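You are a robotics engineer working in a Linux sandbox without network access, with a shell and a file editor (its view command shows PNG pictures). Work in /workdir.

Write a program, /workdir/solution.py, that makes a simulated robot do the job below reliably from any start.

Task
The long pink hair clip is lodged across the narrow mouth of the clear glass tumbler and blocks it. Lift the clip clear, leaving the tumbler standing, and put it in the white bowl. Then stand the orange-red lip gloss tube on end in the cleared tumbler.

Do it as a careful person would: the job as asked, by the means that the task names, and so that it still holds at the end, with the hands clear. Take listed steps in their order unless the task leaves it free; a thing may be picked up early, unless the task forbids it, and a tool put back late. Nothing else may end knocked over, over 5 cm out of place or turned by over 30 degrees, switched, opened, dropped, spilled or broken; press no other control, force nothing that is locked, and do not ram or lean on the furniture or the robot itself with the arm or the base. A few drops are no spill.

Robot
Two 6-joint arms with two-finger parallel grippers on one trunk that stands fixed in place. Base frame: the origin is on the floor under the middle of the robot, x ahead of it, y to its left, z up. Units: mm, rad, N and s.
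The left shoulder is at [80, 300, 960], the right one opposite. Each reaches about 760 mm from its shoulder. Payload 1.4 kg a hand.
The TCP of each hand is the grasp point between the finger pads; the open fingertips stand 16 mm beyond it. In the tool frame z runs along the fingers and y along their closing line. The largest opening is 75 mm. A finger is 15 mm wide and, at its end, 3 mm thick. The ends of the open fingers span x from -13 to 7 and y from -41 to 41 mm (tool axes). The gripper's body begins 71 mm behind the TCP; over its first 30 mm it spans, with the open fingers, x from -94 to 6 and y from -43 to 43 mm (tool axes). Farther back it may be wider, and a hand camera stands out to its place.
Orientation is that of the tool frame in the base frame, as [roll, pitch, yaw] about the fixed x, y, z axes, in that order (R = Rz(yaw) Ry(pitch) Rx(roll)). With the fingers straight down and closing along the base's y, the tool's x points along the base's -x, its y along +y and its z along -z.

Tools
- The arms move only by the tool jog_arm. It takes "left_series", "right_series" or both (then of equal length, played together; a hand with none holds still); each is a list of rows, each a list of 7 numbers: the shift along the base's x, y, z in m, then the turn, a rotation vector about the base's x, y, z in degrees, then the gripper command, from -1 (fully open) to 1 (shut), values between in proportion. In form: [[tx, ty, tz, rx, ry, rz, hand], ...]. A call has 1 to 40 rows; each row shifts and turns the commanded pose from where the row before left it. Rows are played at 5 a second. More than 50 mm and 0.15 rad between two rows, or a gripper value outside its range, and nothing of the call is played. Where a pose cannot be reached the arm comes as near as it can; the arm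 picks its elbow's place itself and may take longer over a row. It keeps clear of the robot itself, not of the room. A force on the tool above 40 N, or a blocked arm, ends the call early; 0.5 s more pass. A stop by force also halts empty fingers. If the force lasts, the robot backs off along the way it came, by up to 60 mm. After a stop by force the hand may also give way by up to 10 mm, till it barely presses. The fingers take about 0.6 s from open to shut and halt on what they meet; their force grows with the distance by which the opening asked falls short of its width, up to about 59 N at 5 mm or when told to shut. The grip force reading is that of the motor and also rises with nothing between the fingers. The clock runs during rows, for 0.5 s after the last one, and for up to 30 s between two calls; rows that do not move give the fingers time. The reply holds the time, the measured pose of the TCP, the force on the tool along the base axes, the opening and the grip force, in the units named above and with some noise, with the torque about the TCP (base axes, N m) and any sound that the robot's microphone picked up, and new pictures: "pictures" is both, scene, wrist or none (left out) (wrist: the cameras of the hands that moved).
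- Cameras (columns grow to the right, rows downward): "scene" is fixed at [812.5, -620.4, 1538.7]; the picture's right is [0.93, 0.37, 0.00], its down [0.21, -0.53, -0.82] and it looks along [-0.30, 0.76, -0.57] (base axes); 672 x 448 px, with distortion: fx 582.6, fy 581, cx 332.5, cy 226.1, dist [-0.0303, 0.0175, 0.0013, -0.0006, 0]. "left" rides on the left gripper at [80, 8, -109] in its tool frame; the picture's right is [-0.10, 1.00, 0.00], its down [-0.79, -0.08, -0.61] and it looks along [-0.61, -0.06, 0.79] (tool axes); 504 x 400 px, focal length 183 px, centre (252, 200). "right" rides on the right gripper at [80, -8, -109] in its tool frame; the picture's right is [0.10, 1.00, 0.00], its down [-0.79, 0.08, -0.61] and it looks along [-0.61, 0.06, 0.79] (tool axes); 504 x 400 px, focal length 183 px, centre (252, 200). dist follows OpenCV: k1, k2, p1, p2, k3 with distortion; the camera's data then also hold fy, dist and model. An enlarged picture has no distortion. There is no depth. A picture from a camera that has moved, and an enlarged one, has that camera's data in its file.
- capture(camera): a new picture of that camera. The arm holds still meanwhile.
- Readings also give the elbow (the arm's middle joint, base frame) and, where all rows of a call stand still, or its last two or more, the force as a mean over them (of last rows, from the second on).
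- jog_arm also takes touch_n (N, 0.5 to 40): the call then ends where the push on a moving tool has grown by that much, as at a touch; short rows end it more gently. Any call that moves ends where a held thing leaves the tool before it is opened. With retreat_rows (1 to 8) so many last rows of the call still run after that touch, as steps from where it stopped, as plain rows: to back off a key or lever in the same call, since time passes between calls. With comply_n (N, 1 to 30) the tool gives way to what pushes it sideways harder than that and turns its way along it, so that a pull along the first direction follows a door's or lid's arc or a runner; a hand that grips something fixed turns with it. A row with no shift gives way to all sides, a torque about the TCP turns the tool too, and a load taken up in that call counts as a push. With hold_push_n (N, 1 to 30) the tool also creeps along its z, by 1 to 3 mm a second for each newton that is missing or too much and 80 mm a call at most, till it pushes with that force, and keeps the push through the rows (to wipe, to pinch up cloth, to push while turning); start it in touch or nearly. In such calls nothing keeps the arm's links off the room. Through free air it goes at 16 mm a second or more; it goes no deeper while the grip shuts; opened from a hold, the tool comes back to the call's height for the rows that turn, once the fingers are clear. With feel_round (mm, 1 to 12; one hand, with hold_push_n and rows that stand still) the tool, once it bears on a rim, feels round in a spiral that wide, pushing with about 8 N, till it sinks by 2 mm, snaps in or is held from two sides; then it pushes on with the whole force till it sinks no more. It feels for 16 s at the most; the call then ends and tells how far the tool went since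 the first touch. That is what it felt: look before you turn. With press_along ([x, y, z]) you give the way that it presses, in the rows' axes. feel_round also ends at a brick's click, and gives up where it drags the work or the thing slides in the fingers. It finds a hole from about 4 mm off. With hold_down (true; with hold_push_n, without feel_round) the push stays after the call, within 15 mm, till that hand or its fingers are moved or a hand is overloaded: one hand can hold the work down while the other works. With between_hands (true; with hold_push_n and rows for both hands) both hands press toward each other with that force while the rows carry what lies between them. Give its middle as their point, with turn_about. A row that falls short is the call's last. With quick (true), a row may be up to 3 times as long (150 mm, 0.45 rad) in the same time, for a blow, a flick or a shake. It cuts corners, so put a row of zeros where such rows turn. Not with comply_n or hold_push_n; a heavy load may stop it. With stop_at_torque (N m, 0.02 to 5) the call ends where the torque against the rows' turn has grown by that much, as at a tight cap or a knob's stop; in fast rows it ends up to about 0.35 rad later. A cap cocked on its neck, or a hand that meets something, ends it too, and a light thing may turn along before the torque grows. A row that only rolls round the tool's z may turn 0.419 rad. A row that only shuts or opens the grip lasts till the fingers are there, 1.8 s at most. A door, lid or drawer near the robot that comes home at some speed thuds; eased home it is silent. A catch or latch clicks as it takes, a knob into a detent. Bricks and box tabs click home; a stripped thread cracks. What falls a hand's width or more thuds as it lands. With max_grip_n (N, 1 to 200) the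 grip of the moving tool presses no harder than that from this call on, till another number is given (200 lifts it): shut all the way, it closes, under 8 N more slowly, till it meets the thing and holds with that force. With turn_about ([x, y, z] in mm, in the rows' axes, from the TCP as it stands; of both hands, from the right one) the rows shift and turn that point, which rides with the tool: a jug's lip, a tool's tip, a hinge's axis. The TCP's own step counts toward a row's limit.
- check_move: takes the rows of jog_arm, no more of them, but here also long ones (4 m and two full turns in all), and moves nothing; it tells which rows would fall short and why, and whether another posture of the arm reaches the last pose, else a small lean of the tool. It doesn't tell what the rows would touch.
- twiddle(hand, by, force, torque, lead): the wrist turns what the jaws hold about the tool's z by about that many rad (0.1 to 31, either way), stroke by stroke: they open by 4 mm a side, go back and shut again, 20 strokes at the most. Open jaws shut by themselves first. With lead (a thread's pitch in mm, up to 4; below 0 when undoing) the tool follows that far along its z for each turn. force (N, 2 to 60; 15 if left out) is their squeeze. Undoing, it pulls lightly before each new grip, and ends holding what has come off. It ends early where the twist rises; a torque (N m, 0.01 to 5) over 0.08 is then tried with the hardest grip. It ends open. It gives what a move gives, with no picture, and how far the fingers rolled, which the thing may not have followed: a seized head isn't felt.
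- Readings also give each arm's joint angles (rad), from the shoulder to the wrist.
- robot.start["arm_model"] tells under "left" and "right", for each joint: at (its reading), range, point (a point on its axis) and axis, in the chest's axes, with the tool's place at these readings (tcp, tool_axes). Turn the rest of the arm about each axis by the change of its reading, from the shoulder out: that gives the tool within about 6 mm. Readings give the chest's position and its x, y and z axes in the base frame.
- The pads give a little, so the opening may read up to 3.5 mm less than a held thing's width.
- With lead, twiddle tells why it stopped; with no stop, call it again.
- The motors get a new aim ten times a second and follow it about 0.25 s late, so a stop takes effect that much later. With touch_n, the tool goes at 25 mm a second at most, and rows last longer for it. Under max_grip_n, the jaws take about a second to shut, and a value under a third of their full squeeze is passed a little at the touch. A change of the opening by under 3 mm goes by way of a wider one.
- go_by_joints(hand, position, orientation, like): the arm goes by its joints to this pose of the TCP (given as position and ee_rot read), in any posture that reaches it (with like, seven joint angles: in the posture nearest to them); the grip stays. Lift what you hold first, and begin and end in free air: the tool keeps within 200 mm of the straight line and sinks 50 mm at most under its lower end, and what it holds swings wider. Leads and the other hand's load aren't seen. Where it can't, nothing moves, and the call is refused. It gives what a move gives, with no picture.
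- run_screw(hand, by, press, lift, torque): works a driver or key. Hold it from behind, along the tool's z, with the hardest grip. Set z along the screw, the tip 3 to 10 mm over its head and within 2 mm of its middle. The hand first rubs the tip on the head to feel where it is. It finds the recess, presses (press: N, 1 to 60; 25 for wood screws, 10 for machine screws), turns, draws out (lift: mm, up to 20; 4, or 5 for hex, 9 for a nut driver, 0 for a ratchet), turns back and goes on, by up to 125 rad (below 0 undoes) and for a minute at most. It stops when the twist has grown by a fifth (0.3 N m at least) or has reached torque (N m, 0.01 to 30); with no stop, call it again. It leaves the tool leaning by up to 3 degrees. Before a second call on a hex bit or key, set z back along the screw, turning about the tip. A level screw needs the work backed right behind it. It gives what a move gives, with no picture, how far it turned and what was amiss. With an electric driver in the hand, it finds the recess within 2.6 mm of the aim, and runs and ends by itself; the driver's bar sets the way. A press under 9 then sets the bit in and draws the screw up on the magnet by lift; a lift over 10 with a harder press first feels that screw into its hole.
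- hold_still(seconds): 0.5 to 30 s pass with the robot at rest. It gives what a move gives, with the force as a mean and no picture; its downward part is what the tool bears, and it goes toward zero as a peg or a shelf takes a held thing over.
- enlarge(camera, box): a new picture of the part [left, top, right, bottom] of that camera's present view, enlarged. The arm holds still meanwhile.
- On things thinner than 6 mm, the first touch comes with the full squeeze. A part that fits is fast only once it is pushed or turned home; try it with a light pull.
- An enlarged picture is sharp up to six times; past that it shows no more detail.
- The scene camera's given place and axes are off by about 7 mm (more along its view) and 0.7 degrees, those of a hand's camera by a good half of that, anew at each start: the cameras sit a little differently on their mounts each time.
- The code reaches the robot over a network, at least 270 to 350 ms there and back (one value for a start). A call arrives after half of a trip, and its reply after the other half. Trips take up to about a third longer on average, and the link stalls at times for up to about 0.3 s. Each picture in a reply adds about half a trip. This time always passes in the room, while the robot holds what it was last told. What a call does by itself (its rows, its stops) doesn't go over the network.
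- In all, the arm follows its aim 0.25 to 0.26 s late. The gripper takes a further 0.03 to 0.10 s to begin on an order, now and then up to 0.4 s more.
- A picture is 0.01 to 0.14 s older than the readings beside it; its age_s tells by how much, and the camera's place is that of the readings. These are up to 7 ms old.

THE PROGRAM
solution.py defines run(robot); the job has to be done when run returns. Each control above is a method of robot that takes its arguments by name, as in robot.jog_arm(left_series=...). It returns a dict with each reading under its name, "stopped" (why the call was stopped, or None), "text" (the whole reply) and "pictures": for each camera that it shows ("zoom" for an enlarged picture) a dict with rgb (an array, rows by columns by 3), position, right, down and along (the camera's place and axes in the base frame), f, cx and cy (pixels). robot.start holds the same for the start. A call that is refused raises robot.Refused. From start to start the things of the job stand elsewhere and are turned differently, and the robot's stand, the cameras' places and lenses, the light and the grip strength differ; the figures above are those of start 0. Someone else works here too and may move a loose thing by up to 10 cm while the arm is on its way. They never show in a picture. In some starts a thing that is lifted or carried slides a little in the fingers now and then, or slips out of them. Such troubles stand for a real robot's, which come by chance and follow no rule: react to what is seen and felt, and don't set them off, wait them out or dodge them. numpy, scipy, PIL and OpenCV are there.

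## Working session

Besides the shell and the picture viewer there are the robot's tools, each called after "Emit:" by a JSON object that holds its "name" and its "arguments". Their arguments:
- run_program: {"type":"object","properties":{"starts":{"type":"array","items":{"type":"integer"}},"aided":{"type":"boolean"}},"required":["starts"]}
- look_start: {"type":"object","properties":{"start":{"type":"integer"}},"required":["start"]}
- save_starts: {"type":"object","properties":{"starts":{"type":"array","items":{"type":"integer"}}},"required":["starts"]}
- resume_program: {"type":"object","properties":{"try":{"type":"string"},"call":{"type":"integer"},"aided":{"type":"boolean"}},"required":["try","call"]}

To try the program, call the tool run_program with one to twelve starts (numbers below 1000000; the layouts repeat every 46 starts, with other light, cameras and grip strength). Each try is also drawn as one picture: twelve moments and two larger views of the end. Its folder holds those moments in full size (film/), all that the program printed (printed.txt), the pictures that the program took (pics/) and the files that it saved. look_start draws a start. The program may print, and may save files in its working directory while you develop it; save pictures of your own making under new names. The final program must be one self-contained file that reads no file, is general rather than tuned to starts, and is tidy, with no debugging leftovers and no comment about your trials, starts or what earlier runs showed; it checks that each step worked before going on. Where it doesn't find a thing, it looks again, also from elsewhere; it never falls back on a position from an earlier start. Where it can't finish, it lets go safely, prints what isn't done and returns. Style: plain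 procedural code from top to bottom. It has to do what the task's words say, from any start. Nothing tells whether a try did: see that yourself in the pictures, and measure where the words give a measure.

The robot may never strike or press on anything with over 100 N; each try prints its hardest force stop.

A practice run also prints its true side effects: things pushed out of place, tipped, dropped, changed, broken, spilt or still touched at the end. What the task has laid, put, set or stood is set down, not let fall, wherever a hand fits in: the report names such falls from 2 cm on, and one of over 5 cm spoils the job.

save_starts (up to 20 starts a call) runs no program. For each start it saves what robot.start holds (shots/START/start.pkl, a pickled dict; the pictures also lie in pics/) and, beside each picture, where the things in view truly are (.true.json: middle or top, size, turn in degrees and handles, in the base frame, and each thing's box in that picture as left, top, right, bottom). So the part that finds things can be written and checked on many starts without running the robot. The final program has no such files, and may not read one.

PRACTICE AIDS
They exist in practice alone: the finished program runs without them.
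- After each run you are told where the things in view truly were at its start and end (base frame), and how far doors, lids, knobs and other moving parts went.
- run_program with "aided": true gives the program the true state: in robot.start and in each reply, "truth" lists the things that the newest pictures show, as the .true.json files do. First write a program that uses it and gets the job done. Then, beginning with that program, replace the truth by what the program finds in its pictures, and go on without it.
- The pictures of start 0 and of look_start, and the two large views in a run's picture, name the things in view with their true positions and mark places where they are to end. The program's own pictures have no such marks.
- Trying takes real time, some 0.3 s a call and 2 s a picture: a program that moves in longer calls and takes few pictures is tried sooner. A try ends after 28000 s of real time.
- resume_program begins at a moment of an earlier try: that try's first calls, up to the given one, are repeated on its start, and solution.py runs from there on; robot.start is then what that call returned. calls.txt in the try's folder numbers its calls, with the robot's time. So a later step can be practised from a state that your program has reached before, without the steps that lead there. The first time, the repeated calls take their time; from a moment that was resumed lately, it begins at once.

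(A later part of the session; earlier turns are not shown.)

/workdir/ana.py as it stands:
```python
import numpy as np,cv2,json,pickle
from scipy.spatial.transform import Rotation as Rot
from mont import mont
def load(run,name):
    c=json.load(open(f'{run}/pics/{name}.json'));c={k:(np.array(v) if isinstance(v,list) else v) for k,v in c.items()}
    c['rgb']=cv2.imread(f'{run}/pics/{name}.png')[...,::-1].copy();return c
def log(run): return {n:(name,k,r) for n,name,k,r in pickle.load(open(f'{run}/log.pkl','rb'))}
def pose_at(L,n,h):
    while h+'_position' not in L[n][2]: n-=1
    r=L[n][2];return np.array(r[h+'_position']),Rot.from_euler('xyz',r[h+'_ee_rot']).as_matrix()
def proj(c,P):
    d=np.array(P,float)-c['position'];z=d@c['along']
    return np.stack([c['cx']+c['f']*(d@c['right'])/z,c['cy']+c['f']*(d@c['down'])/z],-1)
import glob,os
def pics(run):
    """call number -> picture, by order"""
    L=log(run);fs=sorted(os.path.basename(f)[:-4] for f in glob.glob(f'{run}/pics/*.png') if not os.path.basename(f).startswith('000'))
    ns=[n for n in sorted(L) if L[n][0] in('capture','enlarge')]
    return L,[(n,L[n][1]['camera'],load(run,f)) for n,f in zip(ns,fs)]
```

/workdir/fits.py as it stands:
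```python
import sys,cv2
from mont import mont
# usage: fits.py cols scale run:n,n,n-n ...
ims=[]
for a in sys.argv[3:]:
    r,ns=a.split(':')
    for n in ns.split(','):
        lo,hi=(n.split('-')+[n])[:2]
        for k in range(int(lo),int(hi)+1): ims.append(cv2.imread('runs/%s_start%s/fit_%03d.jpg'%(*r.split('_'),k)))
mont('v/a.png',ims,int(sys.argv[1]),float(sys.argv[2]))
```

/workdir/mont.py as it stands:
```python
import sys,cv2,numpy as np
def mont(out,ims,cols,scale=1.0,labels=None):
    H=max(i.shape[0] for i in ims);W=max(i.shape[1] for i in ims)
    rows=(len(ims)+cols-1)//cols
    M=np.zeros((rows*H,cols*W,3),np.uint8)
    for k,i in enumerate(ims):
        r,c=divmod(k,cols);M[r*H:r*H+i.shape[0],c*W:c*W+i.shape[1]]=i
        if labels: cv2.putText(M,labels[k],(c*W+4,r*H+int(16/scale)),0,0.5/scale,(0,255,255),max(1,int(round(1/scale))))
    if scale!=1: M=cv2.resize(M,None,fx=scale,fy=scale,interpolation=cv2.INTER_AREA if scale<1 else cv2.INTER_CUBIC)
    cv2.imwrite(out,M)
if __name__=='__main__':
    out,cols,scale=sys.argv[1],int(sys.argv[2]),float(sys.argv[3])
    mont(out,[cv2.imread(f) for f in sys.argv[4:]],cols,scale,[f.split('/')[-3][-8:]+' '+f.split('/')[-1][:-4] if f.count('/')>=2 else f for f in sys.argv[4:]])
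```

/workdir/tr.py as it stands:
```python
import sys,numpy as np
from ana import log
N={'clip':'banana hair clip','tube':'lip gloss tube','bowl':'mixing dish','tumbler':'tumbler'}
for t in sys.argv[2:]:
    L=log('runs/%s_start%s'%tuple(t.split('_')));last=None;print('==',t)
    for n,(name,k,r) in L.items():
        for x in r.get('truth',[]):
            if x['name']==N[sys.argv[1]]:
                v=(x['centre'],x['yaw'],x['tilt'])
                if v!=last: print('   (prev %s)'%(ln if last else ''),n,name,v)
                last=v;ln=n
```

Emit:
{"name": "run_program", "arguments": {"starts": [11,14,17,18,19,22,23,25], "aided": true}}

```text
start 11: the program ran to its end; ended at 359 s after 191 calls; force stops 0; side effects: tumbler broken; hair clip was dropped, not set down; banana hair clip was let fall 10 cm into its place; picture: runs/013_start11/film.png
truly, at the start (base frame, mm): banana hair clip middle [610.0, 226.0, 922.0], turned 166.0 degrees; mixing dish middle [698.0, 42.0, 843.0], turned -79.0 degrees; lip gloss tube middle [690.0, -120.0, 850.0], turned -180.0 degrees; tumbler middle [611.0, 231.0, 866.0], turned 166.0 degrees; banana hair clip clasp middle [606.0, 230.0, 932.0], turned to -0.0 degrees (shut 0.0, open 100.0); fitness watch middle [655.0, -275.0, 829.0], turned -120.0 degrees; charging puck middle [653.0, -278.0, 823.0], turned 180.0 degrees; end vanity drawer middle [653.0, 292.0, 687.0], slid to 0.0 (shut 0.0, open 330.0); shallow vanity drawer middle [654.0, -344.0, 687.0], slid to 0.0 (shut 0.0, open 330.0); lip gloss tube cap middle [690.0, -120.0, 890.0], turned -180.0 degrees; watch cord middle [741.0, -334.0, 877.0]; blush case lid middle [776.0, -335.0, 868.0], turned to -0.0 degrees (shut 0.0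, open 110.0); blush case middle [776.0, -335.0, 853.0], turned -80.0 degrees; dark hair ribbon middle [237.0, 605.0, 1053.0], its own corners [[216.0, 589.0, 927.0], [251.0, 591.0, 925.0], [254.0, 632.0, 938.0], [221.0, 618.0, 935.0]], 12% lying open; balm tin lid middle [778.0, -334.0, 838.0], turned -120.0 degrees; balm tin middle [778.0, -334.0, 830.0], turned -120.0 degrees
truly, at the end (base frame, mm): banana hair clip middle [627.0, 98.0, 830.0], turned 180.0 degrees; mixing dish middle [698.0, 42.0, 843.0], turned -79.0 degrees; lip gloss tube middle [690.0, -120.0, 850.0], turned -180.0 degrees; tumbler middle [-28911.0, -8183.0, -60018.0], turned -51.0 degrees; dark hair ribbon middle [237.0, 605.0, 1053.0], its own corners [[216.0, 589.0, 927.0], [251.0, 591.0, 925.0], [254.0, 632.0, 938.0], [221.0, 618.0, 935.0]], 12% lying open; fitness watch middle [655.0, -275.0, 829.0], turned -120.0 degrees; charging puck middle [653.0, -278.0, 823.0], turned 180.0 degrees; cat figurine middle [372.0, 648.0, 1152.0], turned 0.0 degrees; tiger hair ribbon middle [168.0, 595.0, 1094.0], its own corners [[131.0, 596.0, 1012.0], [193.0, 586.0, 1006.0], [196.0, 587.0, 1022.0], [140.0, 626.0, 1020.0]], 13% lying open; black hair ribbon middle [253.0, 489.0, 1326.0], its own corners [[217.0, 493.0, 1215.0], [260.0, 487.0, 1208.0], [283.0, 495.0, 1233.0], [235.0, 487.0, 1226.0]], 7% lying open; pillar candle middle [322.0, 656.0, 1171.0], turned -180.0 degrees; banana hair clip clasp middle [616.0, 97.0, 830.0], turned to -0.0 degrees (shut 0.0, open 100.0); sheep figurine middle [515.0, 649.0, 1137.0], turned 0.0 degrees; pillar candle middle [274.0, 657.0, 1171.0], turned 180.0 degrees; toadstool figurine middle [438.0, 671.0, 1167.0], turned 0.0 degrees; floral hair ribbon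 middle [181.0, 487.0, 1316.0], its own corners [[139.0, 493.0, 1187.0], [203.0, 474.0, 1179.0], [224.0, 495.0, 1225.0], [153.0, 484.0, 1215.0]], 7% lying open
truly, parts that move: banana hair clip clasp turns from 0 (shut) to 100 (open) degrees: -0 at the start, -0 to -0 on the way, -0 at the end; end vanity drawer slides from 0 (shut) to 330 (open) mm: 0 at the start, 0 to 0 on the way, 0 at the end; shallow vanity drawer slides from 0 (shut) to 330 (open) mm: 0 at the start, 0 to 0 on the way, 0 at the end; blush case lid turns from 0 (shut) to 110 (open) degrees: -0 at the start, -0 to -0 on the way, -0 at the end
The clip has slipped out of the fingers.
The left arm was stopped: stopped in row 14 (left hand): the held thing left the tool; the commanded pose is now the measured one
The clip has slipped out of the fingers.
The clip has slipped out of the fingers.
The clip has slipped out of the fingers.
The clip has slipped out of the fingers.
Stopping: neither hand can take the clip and reach the bowl with it.
Not done: the hair clip is not in the bowl.
Not done: the lip gloss tube does not stand in the tumbler.

start 14: the program ran to its end; ended at 350 s after 209 calls; force stops 0; side effects: tumbler tipped; tumbler was pushed out of place; picture: runs/013_start14/film.png
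truly, at the start (base frame, mm): banana hair clip middle [564.0, 292.0, 922.0], turned -154.0 degrees; mixing dish middle [583.0, 142.0, 843.0], turned 45.0 degrees; lip gloss tube middle [690.0, -120.0, 850.0], turned -180.0 degrees; tumbler middle [562.0, 296.0, 866.0], turned -154.0 degrees; banana hair clip clasp middle [559.0, 292.0, 932.0], turned to -0.0 degrees (shut 0.0, open 100.0); fitness watch middle [655.0, -275.0, 829.0], turned -120.0 degrees; charging puck middle [653.0, -278.0, 823.0], turned 180.0 degrees; end vanity drawer middle [653.0, 292.0, 687.0], slid to 0.0 (shut 0.0, open 330.0); shallow vanity drawer middle [654.0, -344.0, 687.0], slid to 0.0 (shut 0.0, open 330.0); lip gloss tube cap middle [690.0, -120.0, 890.0], turned -180.0 degrees; watch cord middle [741.0, -334.0, 877.0]; blush case middle [776.0, -335.0, 853.0], turned -80.0 degrees; dark hair ribbon middle [237.0, 605.0, 1053.0], its own corners [[216.0, 589.0, 927.0], [251.0, 591.0, 925.0], [254.0, 632.0, 938.0], [221.0, 618.0, 935.0]], 12% lying open; balm tin lid middle [778.0, -334.0, 838.0], turned -120.0 degrees; balm tin middle [778.0, -334.0, 830.0], turned -120.0 degrees; tiger hair ribbon middle [168.0, 595.0, 1094.0], its own corners [[131.0, 596.0, 1012.0], [193.0, 586.0, 1006.0], [196.0, 587.0, 1022.0], [140.0, 626.0, 1020.0]], 13% lying open
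truly, at the end (base frame, mm): banana hair clip middle [584.0, 112.0, 880.0], turned 175.0 degrees; mixing dish middle [599.0, 141.0, 843.0], turned 36.0 degrees; lip gloss tube middle [566.0, -34.0, 833.0], turned 124.0 degrees; tumbler middle [594.0, 135.0, 882.0], turned 111.0 degrees; banana hair clip clasp middle [580.0, 122.0, 879.0], turned to -0.0 degrees (shut 0.0, open 100.0); dark hair ribbon middle [237.0, 605.0, 1053.0], its own corners [[216.0, 589.0, 927.0], [251.0, 591.0, 925.0], [254.0, 632.0, 938.0], [221.0, 618.0, 935.0]], 12% lying open; fitness watch middle [655.0, -275.0, 829.0], turned -120.0 degrees; charging puck middle [653.0, -278.0, 823.0], turned 180.0 degrees; cat figurine middle [372.0, 648.0, 1152.0], turned 0.0 degrees; tiger hair ribbon middle [168.0, 595.0, 1094.0], its own corners [[131.0, 596.0, 1012.0], [193.0, 586.0, 1006.0], [196.0, 587.0, 1022.0], [140.0, 626.0, 1020.0]], 13% lying open; black hair ribbon middle [253.0, 489.0, 1326.0], its own corners [[217.0, 493.0, 1215.0], [260.0, 487.0, 1208.0], [283.0, 495.0, 1233.0], [235.0, 487.0, 1226.0]], 7% lying open; pillar candle middle [322.0, 656.0, 1171.0], turned -180.0 degrees; sheep figurine middle [515.0, 649.0, 1137.0], turned 0.0 degrees; watch cord middle [741.0, -334.0, 877.0]; toadstool figurine middle [438.0, 671.0, 1167.0], turned 0.0 degrees; pillar candle middle [274.0, 657.0, 1171.0], turned 180.0 degrees
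truly, parts that move: banana hair clip clasp turns from 0 (shut) to 100 (open) degrees: -0 at the start, -0 to -0 on the way, -0 at the end; end vanity drawer slides from 0 (shut) to 330 (open) mm: 0 at the start, 0 to 0 on the way, 0 at the end; shallow vanity drawer slides from 0 (shut) to 330 (open) mm: 0 at the start, 0 to 0 on the way, 0 at the end; blush case lid turns from 0 (shut) to 110 (open) degrees: -0 at the start, -0 to -0 on the way, -0 at the end
The clip has slipped out of the fingers.
The tumbler is not seen where it stood; looking for it.
Setting the tube down on the counter.
Stopping: neither hand can take the tube and reach the tumbler with it.
Not done: the lip gloss tube does not stand in the tumbler.

start 17: the program ran to its end; ended at 170 s after 96 calls; force stops 0; side effects: banana hair clip was let fall 3 cm into its place; picture: runs/013_start17/film.png
truly, at the start (base frame, mm): banana hair clip middle [515.0, 206.0, 922.0], turned -121.0 degrees; mixing dish middle [732.0, 204.0, 843.0], turned -16.0 degrees; lip gloss tube middle [690.0, -20.0, 850.0], turned -180.0 degrees; tumbler middle [511.0, 209.0, 866.0], turned -121.0 degrees; banana hair clip clasp middle [511.0, 204.0, 932.0], turned to -0.0 degrees (shut 0.0, open 100.0); fitness watch middle [655.0, -175.0, 829.0], turned -120.0 degrees; charging puck middle [653.0, -178.0, 823.0], turned 180.0 degrees; shallow vanity drawer middle [654.0, -244.0, 687.0], slid to 0.0 (shut 0.0, open 330.0); end vanity drawer middle [653.0, 392.0, 687.0], slid to 0.0 (shut 0.0, open 330.0); watch cord middle [741.0, -234.0, 877.0]; soap bar middle [745.0, -376.0, 834.0], turned -72.0 degrees; blush case lid middle [776.0, -235.0, 868.0], turned to -0.0 degrees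 (shut 0.0, open 110.0); blush case middle [776.0, -235.0, 853.0], turned -80.0 degrees; balm tin lid middle [778.0, -234.0, 838.0], turned -120.0 degrees; balm tin middle [778.0, -234.0, 830.0], turned -120.0 degrees; lip gloss tube cap middle [690.0, -20.0, 890.0], turned -180.0 degrees
truly, at the end (base frame, mm): banana hair clip middle [597.0, 196.0, 830.0], turned 12.0 degrees; mixing dish middle [732.0, 204.0, 843.0], turned -16.0 degrees; lip gloss tube middle [690.0, -20.0, 850.0], turned -180.0 degrees; tumbler middle [507.0, 209.0, 866.0], turned -123.0 degrees; banana hair clip clasp middle [608.0, 200.0, 830.0], turned to -0.0 degrees (shut 0.0, open 100.0); fitness watch middle [655.0, -175.0, 829.0], turned -120.0 degrees; charging puck middle [653.0, -178.0, 823.0], turned 180.0 degrees; watch cord middle [741.0, -234.0, 877.0]; dark hair ribbon middle [237.0, 705.0, 1053.0], its own corners [[216.0, 689.0, 927.0], [251.0, 691.0, 925.0], [254.0, 732.0, 938.0], [221.0, 718.0, 935.0]], 12% lying open; soap bar middle [745.0, -376.0, 834.0], turned -72.0 degrees; black hair ribbon middle [253.0, 589.0, 1326.0], its own corners [[217.0, 593.0, 1215.0], [260.0, 587.0, 1208.0], [283.0, 595.0, 1233.0], [235.0, 587.0, 1226.0]], 7% lying open; tiger hair ribbon middle [168.0, 695.0, 1094.0], its own corners [[131.0, 696.0, 1012.0], [193.0, 686.0, 1006.0], [196.0, 687.0, 1022.0], [140.0, 726.0, 1020.0]], 13% lying open; end vanity drawer middle [653.0, 392.0, 687.0], slid to 0.0 (shut 0.0, open 330.0); blush case lid middle [776.0, -235.0, 868.0], turned to -0.0 degrees (shut 0.0, open 110.0); cat figurine middle [372.0, 748.0, 1152.0], turned 0.0 degrees; floral hair ribbon middle [181.0, 587.0, 1316.0], its own corners [[139.0, 593.0, 1187.0], [203.0, 574.0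, 1179.0], [224.0, 595.0, 1225.0], [153.0, 584.0, 1215.0]], 7% lying open
truly, parts that move: banana hair clip clasp turns from 0 (shut) to 100 (open) degrees: -0 at the start, -0 to -0 on the way, -0 at the end; shallow vanity drawer slides from 0 (shut) to 330 (open) mm: 0 at the start, 0 to 0 on the way, 0 at the end; end vanity drawer slides from 0 (shut) to 330 (open) mm: 0 at the start, 0 to 0 on the way, 0 at the end; blush case lid turns from 0 (shut) to 110 (open) degrees: -0 at the start, -0 to -0 on the way, -0 at the end
The clip has slipped out of the fingers.
Something keeps the fingers from getting round the clip.
Stopping: neither hand can take the clip and reach the bowl with it.
Not done: the hair clip is not in the bowl.
Not done: the lip gloss tube does not stand in the tumbler.

start 18: the program ran to its end; ended at 157 s after 105 calls; force stops 0; side effects: none; picture: runs/013_start18/film.png
truly, at the start (base frame, mm): banana hair clip middle [625.0, 250.0, 922.0], turned 156.0 degrees; mixing dish middle [706.0, 61.0, 843.0], turned -33.0 degrees; lip gloss tube middle [690.0, -70.0, 850.0], turned -180.0 degrees; tumbler middle [627.0, 255.0, 866.0], turned 156.0 degrees; banana hair clip clasp middle [622.0, 255.0, 932.0], turned to -0.0 degrees (shut 0.0, open 100.0); fitness watch middle [655.0, -225.0, 829.0], turned -120.0 degrees; charging puck middle [653.0, -228.0, 823.0], turned 180.0 degrees; end vanity drawer middle [653.0, 342.0, 687.0], slid to 0.0 (shut 0.0, open 330.0); shallow vanity drawer middle [654.0, -294.0, 687.0], slid to 0.0 (shut 0.0, open 330.0); watch cord middle [741.0, -284.0, 877.0]; lip gloss tube cap middle [690.0, -70.0, 890.0], turned -180.0 degrees; blush case lid middle [776.0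, -285.0, 868.0], turned to -0.0 degrees (shut 0.0, open 110.0); blush case middle [776.0, -285.0, 853.0], turned -80.0 degrees; balm tin lid middle [778.0, -284.0, 838.0], turned -120.0 degrees; balm tin middle [778.0, -284.0, 830.0], turned -120.0 degrees; dark hair ribbon middle [237.0, 655.0, 1053.0], its own corners [[216.0, 639.0, 927.0], [251.0, 641.0, 925.0], [254.0, 682.0, 938.0], [221.0, 668.0, 935.0]], 12% lying open
truly, at the end (base frame, mm): banana hair clip middle [716.0, 58.0, 856.0], turned 74.0 degrees; mixing dish middle [706.0, 61.0, 843.0], turned -33.0 degrees; lip gloss tube middle [691.0, -65.0, 834.0], turned -163.0 degrees; tumbler middle [627.0, 255.0, 866.0], turned 156.0 degrees; fitness watch middle [655.0, -225.0, 829.0], turned -120.0 degrees; charging puck middle [653.0, -228.0, 823.0], turned 180.0 degrees; dark hair ribbon middle [237.0, 655.0, 1053.0], its own corners [[216.0, 639.0, 927.0], [251.0, 641.0, 925.0], [254.0, 682.0, 938.0], [221.0, 668.0, 935.0]], 12% lying open; tiger hair ribbon middle [168.0, 645.0, 1094.0], its own corners [[131.0, 646.0, 1012.0], [193.0, 636.0, 1006.0], [196.0, 637.0, 1022.0], [140.0, 676.0, 1020.0]], 13% lying open; cat figurine middle [372.0, 698.0, 1152.0], turned 0.0 degrees; watch cord middle [741.0, -284.0, 877.0]; pillar candle middle [322.0, 706.0, 1171.0], turned -180.0 degrees; sheep figurine middle [515.0, 699.0, 1137.0], turned 0.0 degrees; pillar candle middle [274.0, 707.0, 1171.0], turned 180.0 degrees; end vanity drawer middle [653.0, 342.0, 687.0], slid to 0.0 (shut 0.0, open 330.0); toadstool figurine middle [438.0, 721.0, 1167.0], turned 0.0 degrees; soap bar middle [745.0, -426.0, 834.0], turned -72.0 degrees
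truly, parts that move: banana hair clip clasp turns from 0 (shut) to 100 (open) degrees: -0 at the start, -0 to -0 on the way, -0 at the end; end vanity drawer slides from 0 (shut) to 330 (open) mm: 0 at the start, 0 to 0 on the way, 0 at the end; shallow vanity drawer slides from 0 (shut) to 330 (open) mm: 0 at the start, 0 to 0 on the way, 0 at the end; blush case lid turns from 0 (shut) to 110 (open) degrees: -0 at the start, -0 to -0 on the way, -0 at the end
The tube has slipped out of the fingers.
Stopping: neither hand can take the tube and reach the tumbler with it.
Not done: the lip gloss tube does not stand in the tumbler.

start 19: the program ran to its end; ended at 254 s after 173 calls; force stops 0; side effects: tumbler was pushed out of place; picture: runs/013_start19/film.png
truly, at the start (base frame, mm): banana hair clip middle [566.0, 180.0, 922.0], turned 96.0 degrees; mixing dish middle [722.0, 85.0, 843.0], turned 142.0 degrees; lip gloss tube middle [740.0, -70.0, 850.0], turned -180.0 degrees; tumbler middle [571.0, 181.0, 866.0], turned 96.0 degrees; banana hair clip clasp middle [568.0, 185.0, 932.0], turned to -0.0 degrees (shut 0.0, open 100.0); fitness watch middle [705.0, -225.0, 829.0], turned -120.0 degrees; charging puck middle [703.0, -228.0, 823.0], turned 180.0 degrees; shallow vanity drawer middle [704.0, -294.0, 687.0], slid to 0.0 (shut 0.0, open 330.0); end vanity drawer middle [703.0, 342.0, 687.0], slid to 0.0 (shut 0.0, open 330.0); watch cord middle [791.0, -284.0, 877.0]; dark hair ribbon middle [287.0, 655.0, 1053.0], its own corners [[266.0, 639.0, 927.0], [301.0, 641.0, 925.0], [304.0, 682.0, 938.0], [271.0, 668.0, 935.0]], 12% lying open; lip gloss tube cap middle [740.0, -70.0, 890.0], turned -180.0 degrees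; soap bar middle [795.0, -426.0, 834.0], turned -72.0 degrees; blush case lid middle [826.0, -285.0, 868.0], turned to -0.0 degrees (shut 0.0, open 110.0); blush case middle [826.0, -285.0, 853.0], turned -80.0 degrees; balm tin lid middle [828.0, -284.0, 838.0], turned -120.0 degrees
truly, at the end (base frame, mm): banana hair clip middle [733.0, 80.0, 856.0], turned 81.0 degrees; mixing dish middle [722.0, 85.0, 843.0], turned 145.0 degrees; lip gloss tube middle [584.0, 198.0, 862.0], turned 177.0 degrees; tumbler middle [584.0, 196.0, 866.0], turned 61.0 degrees; lip gloss tube cap middle [584.0, 198.0, 902.0], turned 177.0 degrees; dark hair ribbon middle [287.0, 655.0, 1053.0], its own corners [[266.0, 639.0, 927.0], [301.0, 641.0, 925.0], [304.0, 682.0, 938.0], [271.0, 668.0, 935.0]], 12% lying open; tiger hair ribbon middle [218.0, 645.0, 1094.0], its own corners [[181.0, 646.0, 1012.0], [243.0, 636.0, 1006.0], [246.0, 637.0, 1022.0], [190.0, 676.0, 1020.0]], 13% lying open; fitness watch middle [705.0, -225.0, 829.0], turned -120.0 degrees; black hair ribbon middle [303.0, 539.0, 1326.0], its own corners [[267.0, 543.0, 1215.0], [310.0, 537.0, 1208.0], [333.0, 545.0, 1233.0], [285.0, 537.0, 1226.0]], 7% lying open; charging puck middle [703.0, -228.0, 823.0], turned 180.0 degrees; floral hair ribbon middle [231.0, 537.0, 1316.0], its own corners [[189.0, 543.0, 1187.0], [253.0, 524.0, 1179.0], [274.0, 545.0, 1225.0], [203.0, 534.0, 1215.0]], 7% lying open; cat figurine middle [422.0, 698.0, 1152.0], turned 0.0 degrees; pillar candle middle [372.0, 706.0, 1171.0], turned -180.0 degrees; pillar candle middle [324.0, 707.0, 1171.0], turned 180.0 degrees; rose hair ribbon middle [153.0, 540.0, 1301.0], its own corners [[107.0, 545.0, 1154.0], [168.0, 534.0, 1144.0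], [200.0, 558.0, 1205.0], [136.0, 537.0, 1188.0]], 7% lying open; washcloth middle [142.0, -642.0, 825.0], its own corners [[290.0, -585.0, 823.0], [10.0, -560.0, 823.0], [8.0, -566.0, 829.0], [287.0, -590.0, 829.0]], 53% lying open
truly, parts that move: banana hair clip clasp turns from 0 (shut) to 100 (open) degrees: -0 at the start, -0 to -0 on the way, -0 at the end; shallow vanity drawer slides from 0 (shut) to 330 (open) mm: 0 at the start, 0 to 0 on the way, 0 at the end; end vanity drawer slides from 0 (shut) to 330 (open) mm: 0 at the start, 0 to 0 on the way, 0 at the end; blush case lid turns from 0 (shut) to 110 (open) degrees: -0 at the start, -0 to -0 on the way, -0 at the end
The tumbler is not seen where it stood; looking for it.
The hair clip lies in the bowl and the lip gloss tube stands in the tumbler.

start 22: the program ran to its end; ended at 240 s after 143 calls; force stops 0; side effects: none; picture: runs/013_start22/film.png
truly, at the start (base frame, mm): banana hair clip middle [582.0, 246.0, 922.0], turned -84.0 degrees; mixing dish middle [530.0, 45.0, 843.0], turned -83.0 degrees; lip gloss tube middle [690.0, -70.0, 850.0], turned -180.0 degrees; tumbler middle [577.0, 246.0, 866.0], turned -84.0 degrees; banana hair clip clasp middle [580.0, 242.0, 932.0], turned to -0.0 degrees (shut 0.0, open 100.0); fitness watch middle [655.0, -225.0, 829.0], turned -120.0 degrees; charging puck middle [653.0, -228.0, 823.0], turned 180.0 degrees; shallow vanity drawer middle [654.0, -294.0, 687.0], slid to 0.0 (shut 0.0, open 330.0); end vanity drawer middle [653.0, 342.0, 687.0], slid to 0.0 (shut 0.0, open 330.0); watch cord middle [741.0, -284.0, 877.0]; lip gloss tube cap middle [690.0, -70.0, 890.0], turned -180.0 degrees; blush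 case middle [776.0, -285.0, 853.0], turned -80.0 degrees; balm tin lid middle [778.0, -284.0, 838.0], turned -120.0 degrees; balm tin middle [778.0, -284.0, 830.0], turned -120.0 degrees; dark hair ribbon middle [237.0, 655.0, 1053.0], its own corners [[216.0, 639.0, 927.0], [251.0, 641.0, 925.0], [254.0, 682.0, 938.0], [221.0, 668.0, 935.0]], 12% lying open
truly, at the end (base frame, mm): banana hair clip middle [526.0, 61.0, 859.0], turned -109.0 degrees; mixing dish middle [530.0, 44.0, 843.0], turned -82.0 degrees; lip gloss tube middle [574.0, 247.0, 862.0], turned -179.0 degrees; tumbler middle [577.0, 246.0, 866.0], turned -85.0 degrees; lip gloss tube cap middle [574.0, 247.0, 902.0], turned -179.0 degrees; banana hair clip clasp middle [523.0, 55.0, 850.0], turned to -0.0 degrees (shut 0.0, open 100.0); fitness watch middle [655.0, -225.0, 829.0], turned -120.0 degrees; charging puck middle [653.0, -228.0, 823.0], turned 180.0 degrees; dark hair ribbon middle [237.0, 655.0, 1053.0], its own corners [[216.0, 639.0, 927.0], [251.0, 641.0, 925.0], [254.0, 682.0, 938.0], [221.0, 668.0, 935.0]], 12% lying open; watch cord middle [741.0, -284.0, 877.0]; tiger hair ribbon middle [168.0, 645.0, 1094.0], its own corners [[131.0, 646.0, 1012.0], [193.0, 636.0, 1006.0], [196.0, 637.0, 1022.0], [140.0, 676.0, 1020.0]], 13% lying open; cat figurine middle [372.0, 698.0, 1152.0], turned 0.0 degrees; end vanity drawer middle [653.0, 342.0, 687.0], slid to 0.0 (shut 0.0, open 330.0); sheep figurine middle [515.0, 699.0, 1137.0], turned 0.0 degrees; pillar candle middle [322.0, 706.0, 1171.0], turned -180.0 degrees; soap bar middle [745.0, -426.0, 834.0], turned -72.0 degrees
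truly, parts that move: banana hair clip clasp turns from 0 (shut) to 100 (open) degrees: -0 at the start, -0 to -0 on the way, -0 at the end; shallow vanity drawer slides from 0 (shut) to 330 (open) mm: 0 at the start, 0 to 0 on the way, 0 at the end; end vanity drawer slides from 0 (shut) to 330 (open) mm: 0 at the start, 0 to 0 on the way, 0 at the end; blush case lid turns from 0 (shut) to 110 (open) degrees: -0 at the start, -0 to -0 on the way, -0 at the end
The clip has slipped out of the fingers.
The hair clip lies in the bowl and the lip gloss tube stands in the tumbler.

start 23: the program ran to its end; ended at 109 s after 58 calls; force stops 0; side effects: hair clip was dropped, not set down; banana hair clip was let fall 10 cm into its place; picture: runs/013_start23/film.png
truly, at the start (base frame, mm): banana hair clip middle [625.0, 336.0, 922.0], turned -115.0 degrees; mixing dish middle [516.0, 155.0, 843.0], turned 107.0 degrees; lip gloss tube middle [690.0, -70.0, 850.0], turned -180.0 degrees; tumbler middle [620.0, 338.0, 866.0], turned -115.0 degrees; banana hair clip clasp middle [620.0, 333.0, 932.0], turned to -0.0 degrees (shut 0.0, open 100.0); fitness watch middle [655.0, -225.0, 829.0], turned -120.0 degrees; charging puck middle [653.0, -228.0, 823.0], turned 180.0 degrees; shallow vanity drawer middle [654.0, -294.0, 687.0], slid to 0.0 (shut 0.0, open 330.0); end vanity drawer middle [653.0, 342.0, 687.0], slid to 0.0 (shut 0.0, open 330.0); watch cord middle [741.0, -284.0, 877.0]; lip gloss tube cap middle [690.0, -70.0, 890.0], turned -180.0 degrees; soap bar middle [745.0, -426.0, 834.0], turned -72.0 degrees; blush case lid middle [776.0, -285.0, 868.0], turned to -0.0 degrees (shut 0.0, open 110.0); blush case middle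 [776.0, -285.0, 853.0], turned -80.0 degrees; balm tin lid middle [778.0, -284.0, 838.0], turned -120.0 degrees; balm tin middle [778.0, -284.0, 830.0], turned -120.0 degrees
truly, at the end (base frame, mm): banana hair clip middle [768.0, 250.0, 830.0], turned -159.0 degrees; mixing dish middle [516.0, 155.0, 843.0], turned 107.0 degrees; lip gloss tube middle [690.0, -70.0, 850.0], turned -180.0 degrees; tumbler middle [620.0, 338.0, 866.0], turned -115.0 degrees; fitness watch middle [655.0, -225.0, 829.0], turned -120.0 degrees; dark hair ribbon middle [237.0, 655.0, 1053.0], its own corners [[216.0, 639.0, 927.0], [251.0, 641.0, 925.0], [254.0, 682.0, 938.0], [221.0, 668.0, 935.0]], 12% lying open; tiger hair ribbon middle [168.0, 645.0, 1094.0], its own corners [[131.0, 646.0, 1012.0], [193.0, 636.0, 1006.0], [196.0, 637.0, 1022.0], [140.0, 676.0, 1020.0]], 13% lying open; cat figurine middle [372.0, 698.0, 1152.0], turned 0.0 degrees; watch cord middle [741.0, -284.0, 877.0]; black hair ribbon middle [253.0, 539.0, 1326.0], its own corners [[217.0, 543.0, 1215.0], [260.0, 537.0, 1208.0], [283.0, 545.0, 1233.0], [235.0, 537.0, 1226.0]], 7% lying open; pillar candle middle [322.0, 706.0, 1171.0], turned -180.0 degrees; sheep figurine middle [515.0, 699.0, 1137.0], turned 0.0 degrees; floral hair ribbon middle [181.0, 537.0, 1316.0], its own corners [[139.0, 543.0, 1187.0], [203.0, 524.0, 1179.0], [224.0, 545.0, 1225.0], [153.0, 534.0, 1215.0]], 7% lying open; lip gloss tube cap middle [690.0, -70.0, 890.0], turned -180.0 degrees; end vanity drawer middle [653.0, 342.0, 687.0], slid to 0.0 (shut 0.0, open 330.0); pillar candle middle [274.0, 707.0, 1171.0], turned 180.0 degrees
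truly, parts that move: banana hair clip clasp turns from 0 (shut) to 100 (open) degrees: -0 at the start, -0 to -0 on the way, -0 at the end; shallow vanity drawer slides from 0 (shut) to 330 (open) mm: 0 at the start, 0 to 0 on the way, 0 at the end; end vanity drawer slides from 0 (shut) to 330 (open) mm: 0 at the start, 0 to 0 on the way, 0 at the end; blush case lid turns from 0 (shut) to 110 (open) degrees: -0 at the start, -0 to -0 on the way, -0 at the end
The clip has slipped out of the fingers.
Stopping: neither hand can take the clip and reach the bowl with it.
Not done: the hair clip is not in the bowl.
Not done: the lip gloss tube does not stand in the tumbler.

start 25: the program ran to its end; ended at 162 s after 100 calls; force stops 0; side effects: none; picture: runs/013_start25/film.png
truly, at the start (base frame, mm): banana hair clip middle [579.0, 324.0, 922.0], turned -101.0 degrees; mixing dish middle [568.0, 92.0, 843.0], turned 87.0 degrees; lip gloss tube middle [740.0, -20.0, 850.0], turned -180.0 degrees; tumbler middle [574.0, 325.0, 866.0], turned -101.0 degrees; banana hair clip clasp middle [575.0, 320.0, 932.0], turned to -0.0 degrees (shut 0.0, open 100.0); fitness watch middle [705.0, -175.0, 829.0], turned -120.0 degrees; charging puck middle [703.0, -178.0, 823.0], turned 180.0 degrees; shallow vanity drawer middle [704.0, -244.0, 687.0], slid to 0.0 (shut 0.0, open 330.0); end vanity drawer middle [703.0, 392.0, 687.0], slid to 0.0 (shut 0.0, open 330.0); watch cord middle [791.0, -234.0, 877.0]; soap bar middle [795.0, -376.0, 834.0], turned -72.0 degrees; blush case lid middle [826.0, -235.0, 868.0], turned to -0.0 degrees (shut 0.0, open 110.0); blush case middle [826.0, -235.0, 853.0], turned -80.0 degrees; balm tin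 lid middle [828.0, -234.0, 838.0], turned -120.0 degrees; balm tin middle [828.0, -234.0, 830.0], turned -120.0 degrees; lip gloss tube cap middle [740.0, -20.0, 890.0], turned -180.0 degrees
truly, at the end (base frame, mm): banana hair clip middle [579.0, 93.0, 856.0], turned -78.0 degrees; mixing dish middle [568.0, 92.0, 843.0], turned 88.0 degrees; lip gloss tube middle [734.0, -17.0, 833.0], turned -93.0 degrees; tumbler middle [574.0, 325.0, 866.0], turned -101.0 degrees; banana hair clip clasp middle [573.0, 87.0, 863.0], turned to -0.0 degrees (shut 0.0, open 100.0); dark hair ribbon middle [287.0, 705.0, 1053.0], its own corners [[266.0, 689.0, 927.0], [301.0, 691.0, 925.0], [304.0, 732.0, 938.0], [271.0, 718.0, 935.0]], 12% lying open; fitness watch middle [705.0, -175.0, 829.0], turned -120.0 degrees; charging puck middle [703.0, -178.0, 823.0], turned 180.0 degrees; washcloth middle [142.0, -592.0, 825.0], its own corners [[290.0, -535.0, 823.0], [10.0, -510.0, 823.0], [8.0, -516.0, 829.0], [287.0, -540.0, 829.0]], 53% lying open; tiger hair ribbon middle [218.0, 695.0, 1094.0], its own corners [[181.0, 696.0, 1012.0], [243.0, 686.0, 1006.0], [246.0, 687.0, 1022.0], [190.0, 726.0, 1020.0]], 13% lying open; black hair ribbon middle [303.0, 589.0, 1326.0], its own corners [[267.0, 593.0, 1215.0], [310.0, 587.0, 1208.0], [333.0, 595.0, 1233.0], [285.0, 587.0, 1226.0]], 7% lying open; floral hair ribbon middle [231.0, 587.0, 1316.0], its own corners [[189.0, 593.0, 1187.0], [253.0, 574.0, 1179.0], [274.0, 595.0, 1225.0], [203.0, 584.0, 1215.0]], 7% lying open; watch cord middle [791.0, -234.0, 877.0]
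truly, parts that move: banana hair clip clasp turns from 0 (shut) to 100 (open) degrees: -0 at the start, -0 to -0 on the way, -0 at the end; shallow vanity drawer slides from 0 (shut) to 330 (open) mm: 0 at the start, 0 to 0 on the way, 0 at the end; end vanity drawer slides from 0 (shut) to 330 (open) mm: 0 at the start, 0 to 0 on the way, 0 at the end; blush case lid turns from 0 (shut) to 110 (open) degrees: -0 at the start, -0 to -0 on the way, -0 at the end
The tube has slipped out of the fingers.
Stopping: neither hand can take the tube and reach the tumbler with it.
Not done: the lip gloss tube does not stand in the tumbler.
```

```bash
cd /workdir && grep -E "PLAN|closed|held|DROPPED|fit.*(clip|tumbler)|before closing" runs/013_start11/debug.txt | sed -E 's/ +/ /g; s/\[ /[/g' | cut -c1-160 | sed -n '/DROPPED/,$p' | grep -v "poor fit" | head -24; python3 tr.py tumbler 013_11 | head -8
```

```text
[31 50s] DROPPED A
[44 68s] fit 30 left clip 0.74 at [608. 244. 886.] lean 126.2 err [-6.5 6.7 6.8] true tilt 129 foot 837.0 dyaw 6
[46 76s] fit 31 left clip 0.71 at [605. 245. 884.] lean 125.8 err [-9.6 8.5 5.5] true tilt 129 foot 837.0 dyaw 6
[46 76s] PLAN clip left bowl 8.63 open 57 [2. 22. 18.] tilt 70 side -36 bend 99 | tilt 63 side 48 bend 53 [689. 29. 862.] [11. 40.]
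[50 83s] fit 33 left clip 0.73 at [604. 246. 885.] lean 125.3 err [-10.9 8.8 6.4] true tilt 129 foot 837.0 dyaw 7
[50 83s] PLAN clip left bowl 8.71 open 57 [2. 22. 18.] tilt 71 side -35 bend 100 | tilt 63 side 48 bend 54 [689. 31. 861.] [11. 40.]
[52 90s] fit 34 left clip 0.77 at [601. 247. 879.] lean 128.0 err [-13.8 9.7 0.4] true tilt 129 foot 837.0 dyaw 4
[60 100s] before closing 36 at [601. 247. 879.] lean 128.0 err [-13.8 10.7 0.4] true tilt 129 foot 837.0 dyaw 4 off goal [1.5 0.3 1.7] [-0. -0.4 0. ]
[61 103s] closed 27.50 20.80
[76 125s] fit 51 left clip 0.67 at [587. 246. 890.] lean 126.0 err [-14. 10. 11.9] true tilt 129 foot 835.0 dyaw 4
[76 125s] PLAN clip left bowl 7.96 open 57 [1. 11. 18.] tilt 43 side -33 bend 82 | tilt 54 side 48 bend 42 [685. 36. 862.] [11. 40.]
[80 136s] fit 53 left clip 0.66 at [585. 246. 888.] lean 125.8 err [-15.9 10.3 10.1] true tilt 129 foot 835.0 dyaw 5
[80 136s] PLAN clip left bowl 7.96 open 57 [1. 11. 18.] tilt 43 side -33 bend 84 | tilt 54 side 48 bend 42 [685. 35. 862.] [11. 40.]
[82 142s] fit 54 left clip 0.77 at [592. 244. 880.] lean 125.9 err [-8.7 7.5 1.9] true tilt 129 foot 835.0 dyaw 5
[86 147s] fit 55 left clip 0.77 at [595. 239. 876.] lean 125.3 err [-6. 2.6 -2.5] true tilt 129 foot 835.0 dyaw 8
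[91 154s] before closing 56 at [595. 239. 876.] lean 125.3 err [-9. 8.6 -2.5] true tilt 128 foot 834.0 dyaw 6 off goal [0.3 -2. -0.3] [-0.3 -0.1 -0.3]
[92 160s] closed 49.00 21.20
[107 182s] fit 71 left clip 0.74 at [577. 219. 884.] lean 110.2 err [-6.3 11.4 10.7] true tilt 106 foot 828.0 dyaw 1
[109 189s] fit 72 left clip 0.72 at [571. 215. 881.] lean 107.3 err [-11.5 6.7 8. ] true tilt 106 foot 828.0 dyaw 1
[109 189s] PLAN clip left bowl 9.26 open 57 [-4. 22. 18.] tilt 18 side -17 bend 54 | tilt 54 side 50 bend 44 [683. 36. 859.] [0. 40.]
[113 196s] fit 74 left clip 0.74 at [574. 216. 878.] lean 107.3 err [-9. 8.1 5.4] true tilt 106 foot 828.0 dyaw 0
[113 196s] PLAN clip left bowl 8.85 open 57 [-2. 22. 18.] tilt 18 side -17 bend 57 | tilt 58 side 50 bend 48 [680. 47. 860.] [0. 40.]
[115 202s] fit 75 left clip 0.73 at [571. 210. 887.] lean 106.2 err [-11.9 1.6 13.5] true tilt 106 foot 828.0 dyaw 3
[118 207s] fit 76 left clip 0.74 at [573. 205. 881.] lean 105.9 err [-10.2 -2.8 8.3] true tilt 106 foot 828.0 dyaw 6
== 013_11
   (prev ) 0 start ([611.0, 231.0, 866.0], 166.0, 0)
   (prev 60) 61 jog_arm ([606.0, 224.0, 867.0], 148.0, 1)
   (prev 61) 62 jog_arm ([599.0, 232.0, 866.0], 170.0, 0)
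   (prev 86) 87 jog_arm ([600.0, 231.0, 866.0], 169.0, 0)
   (prev 87) 88 jog_arm ([601.0, 230.0, 866.0], 169.0, 0)
   (prev 88) 89 jog_arm ([601.0, 229.0, 866.0], 169.0, 0)
   (prev 89) 90 jog_arm ([601.0, 225.0, 866.0], 171.0, 0)
```

```bash
cd /workdir && for s in 14 17 23; do echo == $s; grep -E "PLAN|closed|held|DROPPED|fit.*(clip|tumbler)|before closing" runs/013_start$s/debug.txt | sed -E 's/ +/ /g; s/\[ /[/g' | cut -c1-160 | sed -n '/DROPPED/,$p' | grep -v "poor fit" | head -14; done
```

```text
== 14
[36 65s] DROPPED B
[49 84s] fit 30 left clip 0.72 at [546. 298. 885.] lean 105.8 err [-13. 10.2 5. ] true tilt 106 foot 833.0 dyaw 6
[51 92s] fit 31 left clip 0.79 at [542. 298. 882.] lean 105.5 err [-17.4 9.7 1.9] true tilt 106 foot 833.0 dyaw 5
[51 92s] PLAN clip left bowl 6.40 open 59 [1. 11. 19.] tilt 15 side -15 bend 66 | tilt 25 side 0 bend 53 [560. 134. 864.] [-50. 40.]
[55 101s] fit 33 left clip 0.74 at [541. 297. 880.] lean 105.0 err [-18. 9.5 0.4] true tilt 106 foot 833.0 dyaw 4
[55 101s] PLAN clip left bowl 6.55 open 59 [1. 11. 19.] tilt 15 side -15 bend 66 | tilt 25 side 0 bend 55 [558. 134. 863.] [-50. 40.]
[57 107s] fit 34 left clip 0.89 at [540. 296. 879.] lean 104.8 err [-19.3 8.5 -0.6] true tilt 106 foot 833.0 dyaw 5
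[60 111s] fit 35 left clip 0.71 at [538. 293. 879.] lean 105.1 err [-20.6 5.1 -1.3] true tilt 106 foot 833.0 dyaw 2
[63 115s] before closing 36 at [538. 293. 879.] lean 105.1 err [-20.6 5.1 -1.3] true tilt 105 foot 833.0 dyaw 3 off goal [0.2 -0.9 -0.1] [-0.4 -0.1 -0.1]
[64 121s] closed 44.40 22.50
[69 130s] held 39 0.73 w 43.80 moved [-1.4 -0. -0.7] [3.3 -1.1 1.8] at [541. 295. 974.] lean 108.2 err [-17.7 3.7 2.9] true tilt 107 foot 924.0 dyaw 5
[73 140s] held 43 0.50 w 43.30 moved [-1.5 -0.1 0.4] [2.7 -1.5 1.6] at [558. 135. 961.] lean 70.4 err [-15.8 3. 3.3] true tilt 67 foot 918.0 dyaw 6
[85 158s] held 46 0.50 w 43.10 moved [-0.9 -0.2 0.8] [0.6 1.4 2.2] at [565. 140. 927.] lean 64.0 err [-16.1 5.2 4.5] true tilt 61 foot 884.0 dyaw 5
[89 162s] held 50 0.55 w 43.10 moved [-0.1 0. 1. ] [0.2 0.7 0.7] at [563. 140. 948.] lean 64.4 err [-15.8 4.4 3.7] true tilt 62 foot 906.0 dyaw 5
== 17
[37 58s] DROPPED C
[50 75s] fit 27 left clip 0.89 at [593. 188. 828.] lean 108.9 err [-2.2 -7.7 -1.6] true tilt 112 foot 814.0 dyaw -9
[54 80s] fit 32 left clip 0.65 at [576. 191. 849.] lean 86.9 err [-18.9 -5.3 19.3] true tilt 112 foot 814.0 dyaw -116
[54 80s] PLAN clip left bowl 12.09 open 55 [2. 22. 15.] tilt 25 side 23 bend 25 | tilt 64 side 42 bend 52 [724. 183. 865.] [23. 40.]
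[58 88s] fit 34 left clip 0.70 at [573. 187. 851.] lean 85.7 err [-21.7 -8.9 21.4] true tilt 112 foot 814.0 dyaw -141
[58 88s] PLAN clip left bowl 10.77 open 55 [2. 22. 15.] tilt 26 side 24 bend 38 | tilt 64 side 42 bend 48 [721. 183. 865.] [23. 40.]
[62 100s] fit 36 left clip 0.57 at [566. 192. 858.] lean 82.3 err [-28.6 -4.1 28.3] true tilt 112 foot 814.0 dyaw -158
[62 100s] PLAN clip left bowl 10.13 open 55 [3. 22. 15.] tilt 33 side 28 bend 31 | tilt 58 side 42 bend 44 [726. 182. 858.] [23. 40.]
[66 106s] fit 38 left clip 0.58 at [567. 189. 857.] lean 81.6 err [-28.4 -6.6 27.4] true tilt 112 foot 814.0 dyaw 179
[66 106s] PLAN clip left bowl 9.80 open 55 [3. 22. 15.] tilt 32 side 28 bend 41 | tilt 58 side 42 bend 47 [723. 182. 858.] [23. 40.]
[70 118s] fit 40 left clip 0.67 at [568. 192. 856.] lean 81.0 err [-26.7 -4. 25.9] true tilt 112 foot 814.0 dyaw -174
[70 118s] PLAN clip left bowl 9.82 open 55 [3. 22. 15.] tilt 33 side 29 bend 39 | tilt 58 side 42 bend 47 [723. 182. 858.] [23. 40.]
[74 124s] fit 42 left clip 0.60 at [568. 189. 855.] lean 80.0 err [-27.3 -7.1 25.5] true tilt 112 foot 814.0 dyaw 166
[74 124s] PLAN clip left bowl 9.92 open 57 [3. 11. 17.] tilt 37 side 30 bend 34 | tilt 52 side 42 bend 39 [720. 183. 859.] [23. 40.]
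== 23
[36 55s] DROPPED C2
[50 72s] fit 22 left clip 0.91 at [753. 250. 844.] lean 107.2 err [-15. 0.3 13.9] true tilt 112 foot 814.0 dyaw 29
[52 78s] fit 23 left clip 0.92 at [754. 243. 839.] lean 108.9 err [-14.5 -6.6 9.3] true tilt 112 foot 814.0 dyaw 25
[52 78s] PLAN clip left bowl 18.82 open 51 [12. 19. 12.] tilt 50 side 46 bend 34 | tilt 27 side 0 bend 61 [514. 138. 857.] [0. -12.]
[56 87s] fit 25 left clip 0.87 at [755. 247. 838.] lean 110.6 err [-13.1 -3. 8. ] true tilt 112 foot 814.0 dyaw 23
```

```bash
cd /workdir && python3 fits.py 4 0.8 013_11:30,34,35,36 013_14:34,35,36,39 013_17:27,32,36 013_23:23; cat tab.py | head -20; python3 - <<'EOF'
from ana import log
L=log('runs/013_start17')
for x in L[50][2]['truth']+L[0][2]['truth']:
    if 'clip' in x['name']: print(x)
EOF
```

```text
import json,glob,pickle,numpy as np,os
for i in sorted(int(x) for x in os.listdir('shots')):
    T={}
    for c in ['left','right','scene']:
        for t in json.load(open(f'shots/{i}/pics/000_{c}.true.json'))['things']: T[t['name']]=t
    s=json.load(open(f'shots/{i}/pics/000_scene.json'))
    f=lambda n: (' '.join('%4d'%v for v in T[n]['centre'])+' '+'x'.join('%d'%v for v in T[n]['size'])+' y%4d t%d'%(T[n]['yaw'],T[n]['tilt'])) if n in T else 'None'
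    print('%2d'%i,'|',f('banana hair clip'),'|',f('tumbler'),'|',f('mixing dish'),'|',f('lip gloss tube cap'),'|',[int(v) for v in s['position']],int(s['f']), T.get('end vanity drawer',{}).get('handles'))
{'name': 'banana hair clip', 'centre': [595.0, 196.0, 830.0], 'size': [22.0, 92.0, 19.0], 'yaw': 11.0, 'tilt': 112, 'foot_top_z': [814.0, 845.0]}
{'name': 'banana hair clip clasp', 'centre': [606.0, 200.0, 830.0], 'handles': [[589.0, 239.0, 829.0]], 'moves': 'turns', 'axis': [-0.37, -0.07, -0.93], 'pivot': [596.0, 152.0, 832.0], 'now': -0.0, 'shut_open': [0.0, 100.0]}
{'name': 'banana hair clip', 'centre': [515.0, 206.0, 922.0], 'size': [22.0, 92.0, 19.0], 'yaw': -121.0, 'tilt': 0, 'foot_top_z': [912.0, 931.0]}
{'name': 'banana hair clip clasp', 'centre': [511.0, 204.0, 932.0], 'handles': [[477.0, 229.0, 920.0]], 'moves': 'turns', 'axis': [0.51, 0.86, 0.0], 'pivot': [553.0, 184.0, 918.0], 'now': -0.0, 'shut_open': [0.0, 100.0]}
```

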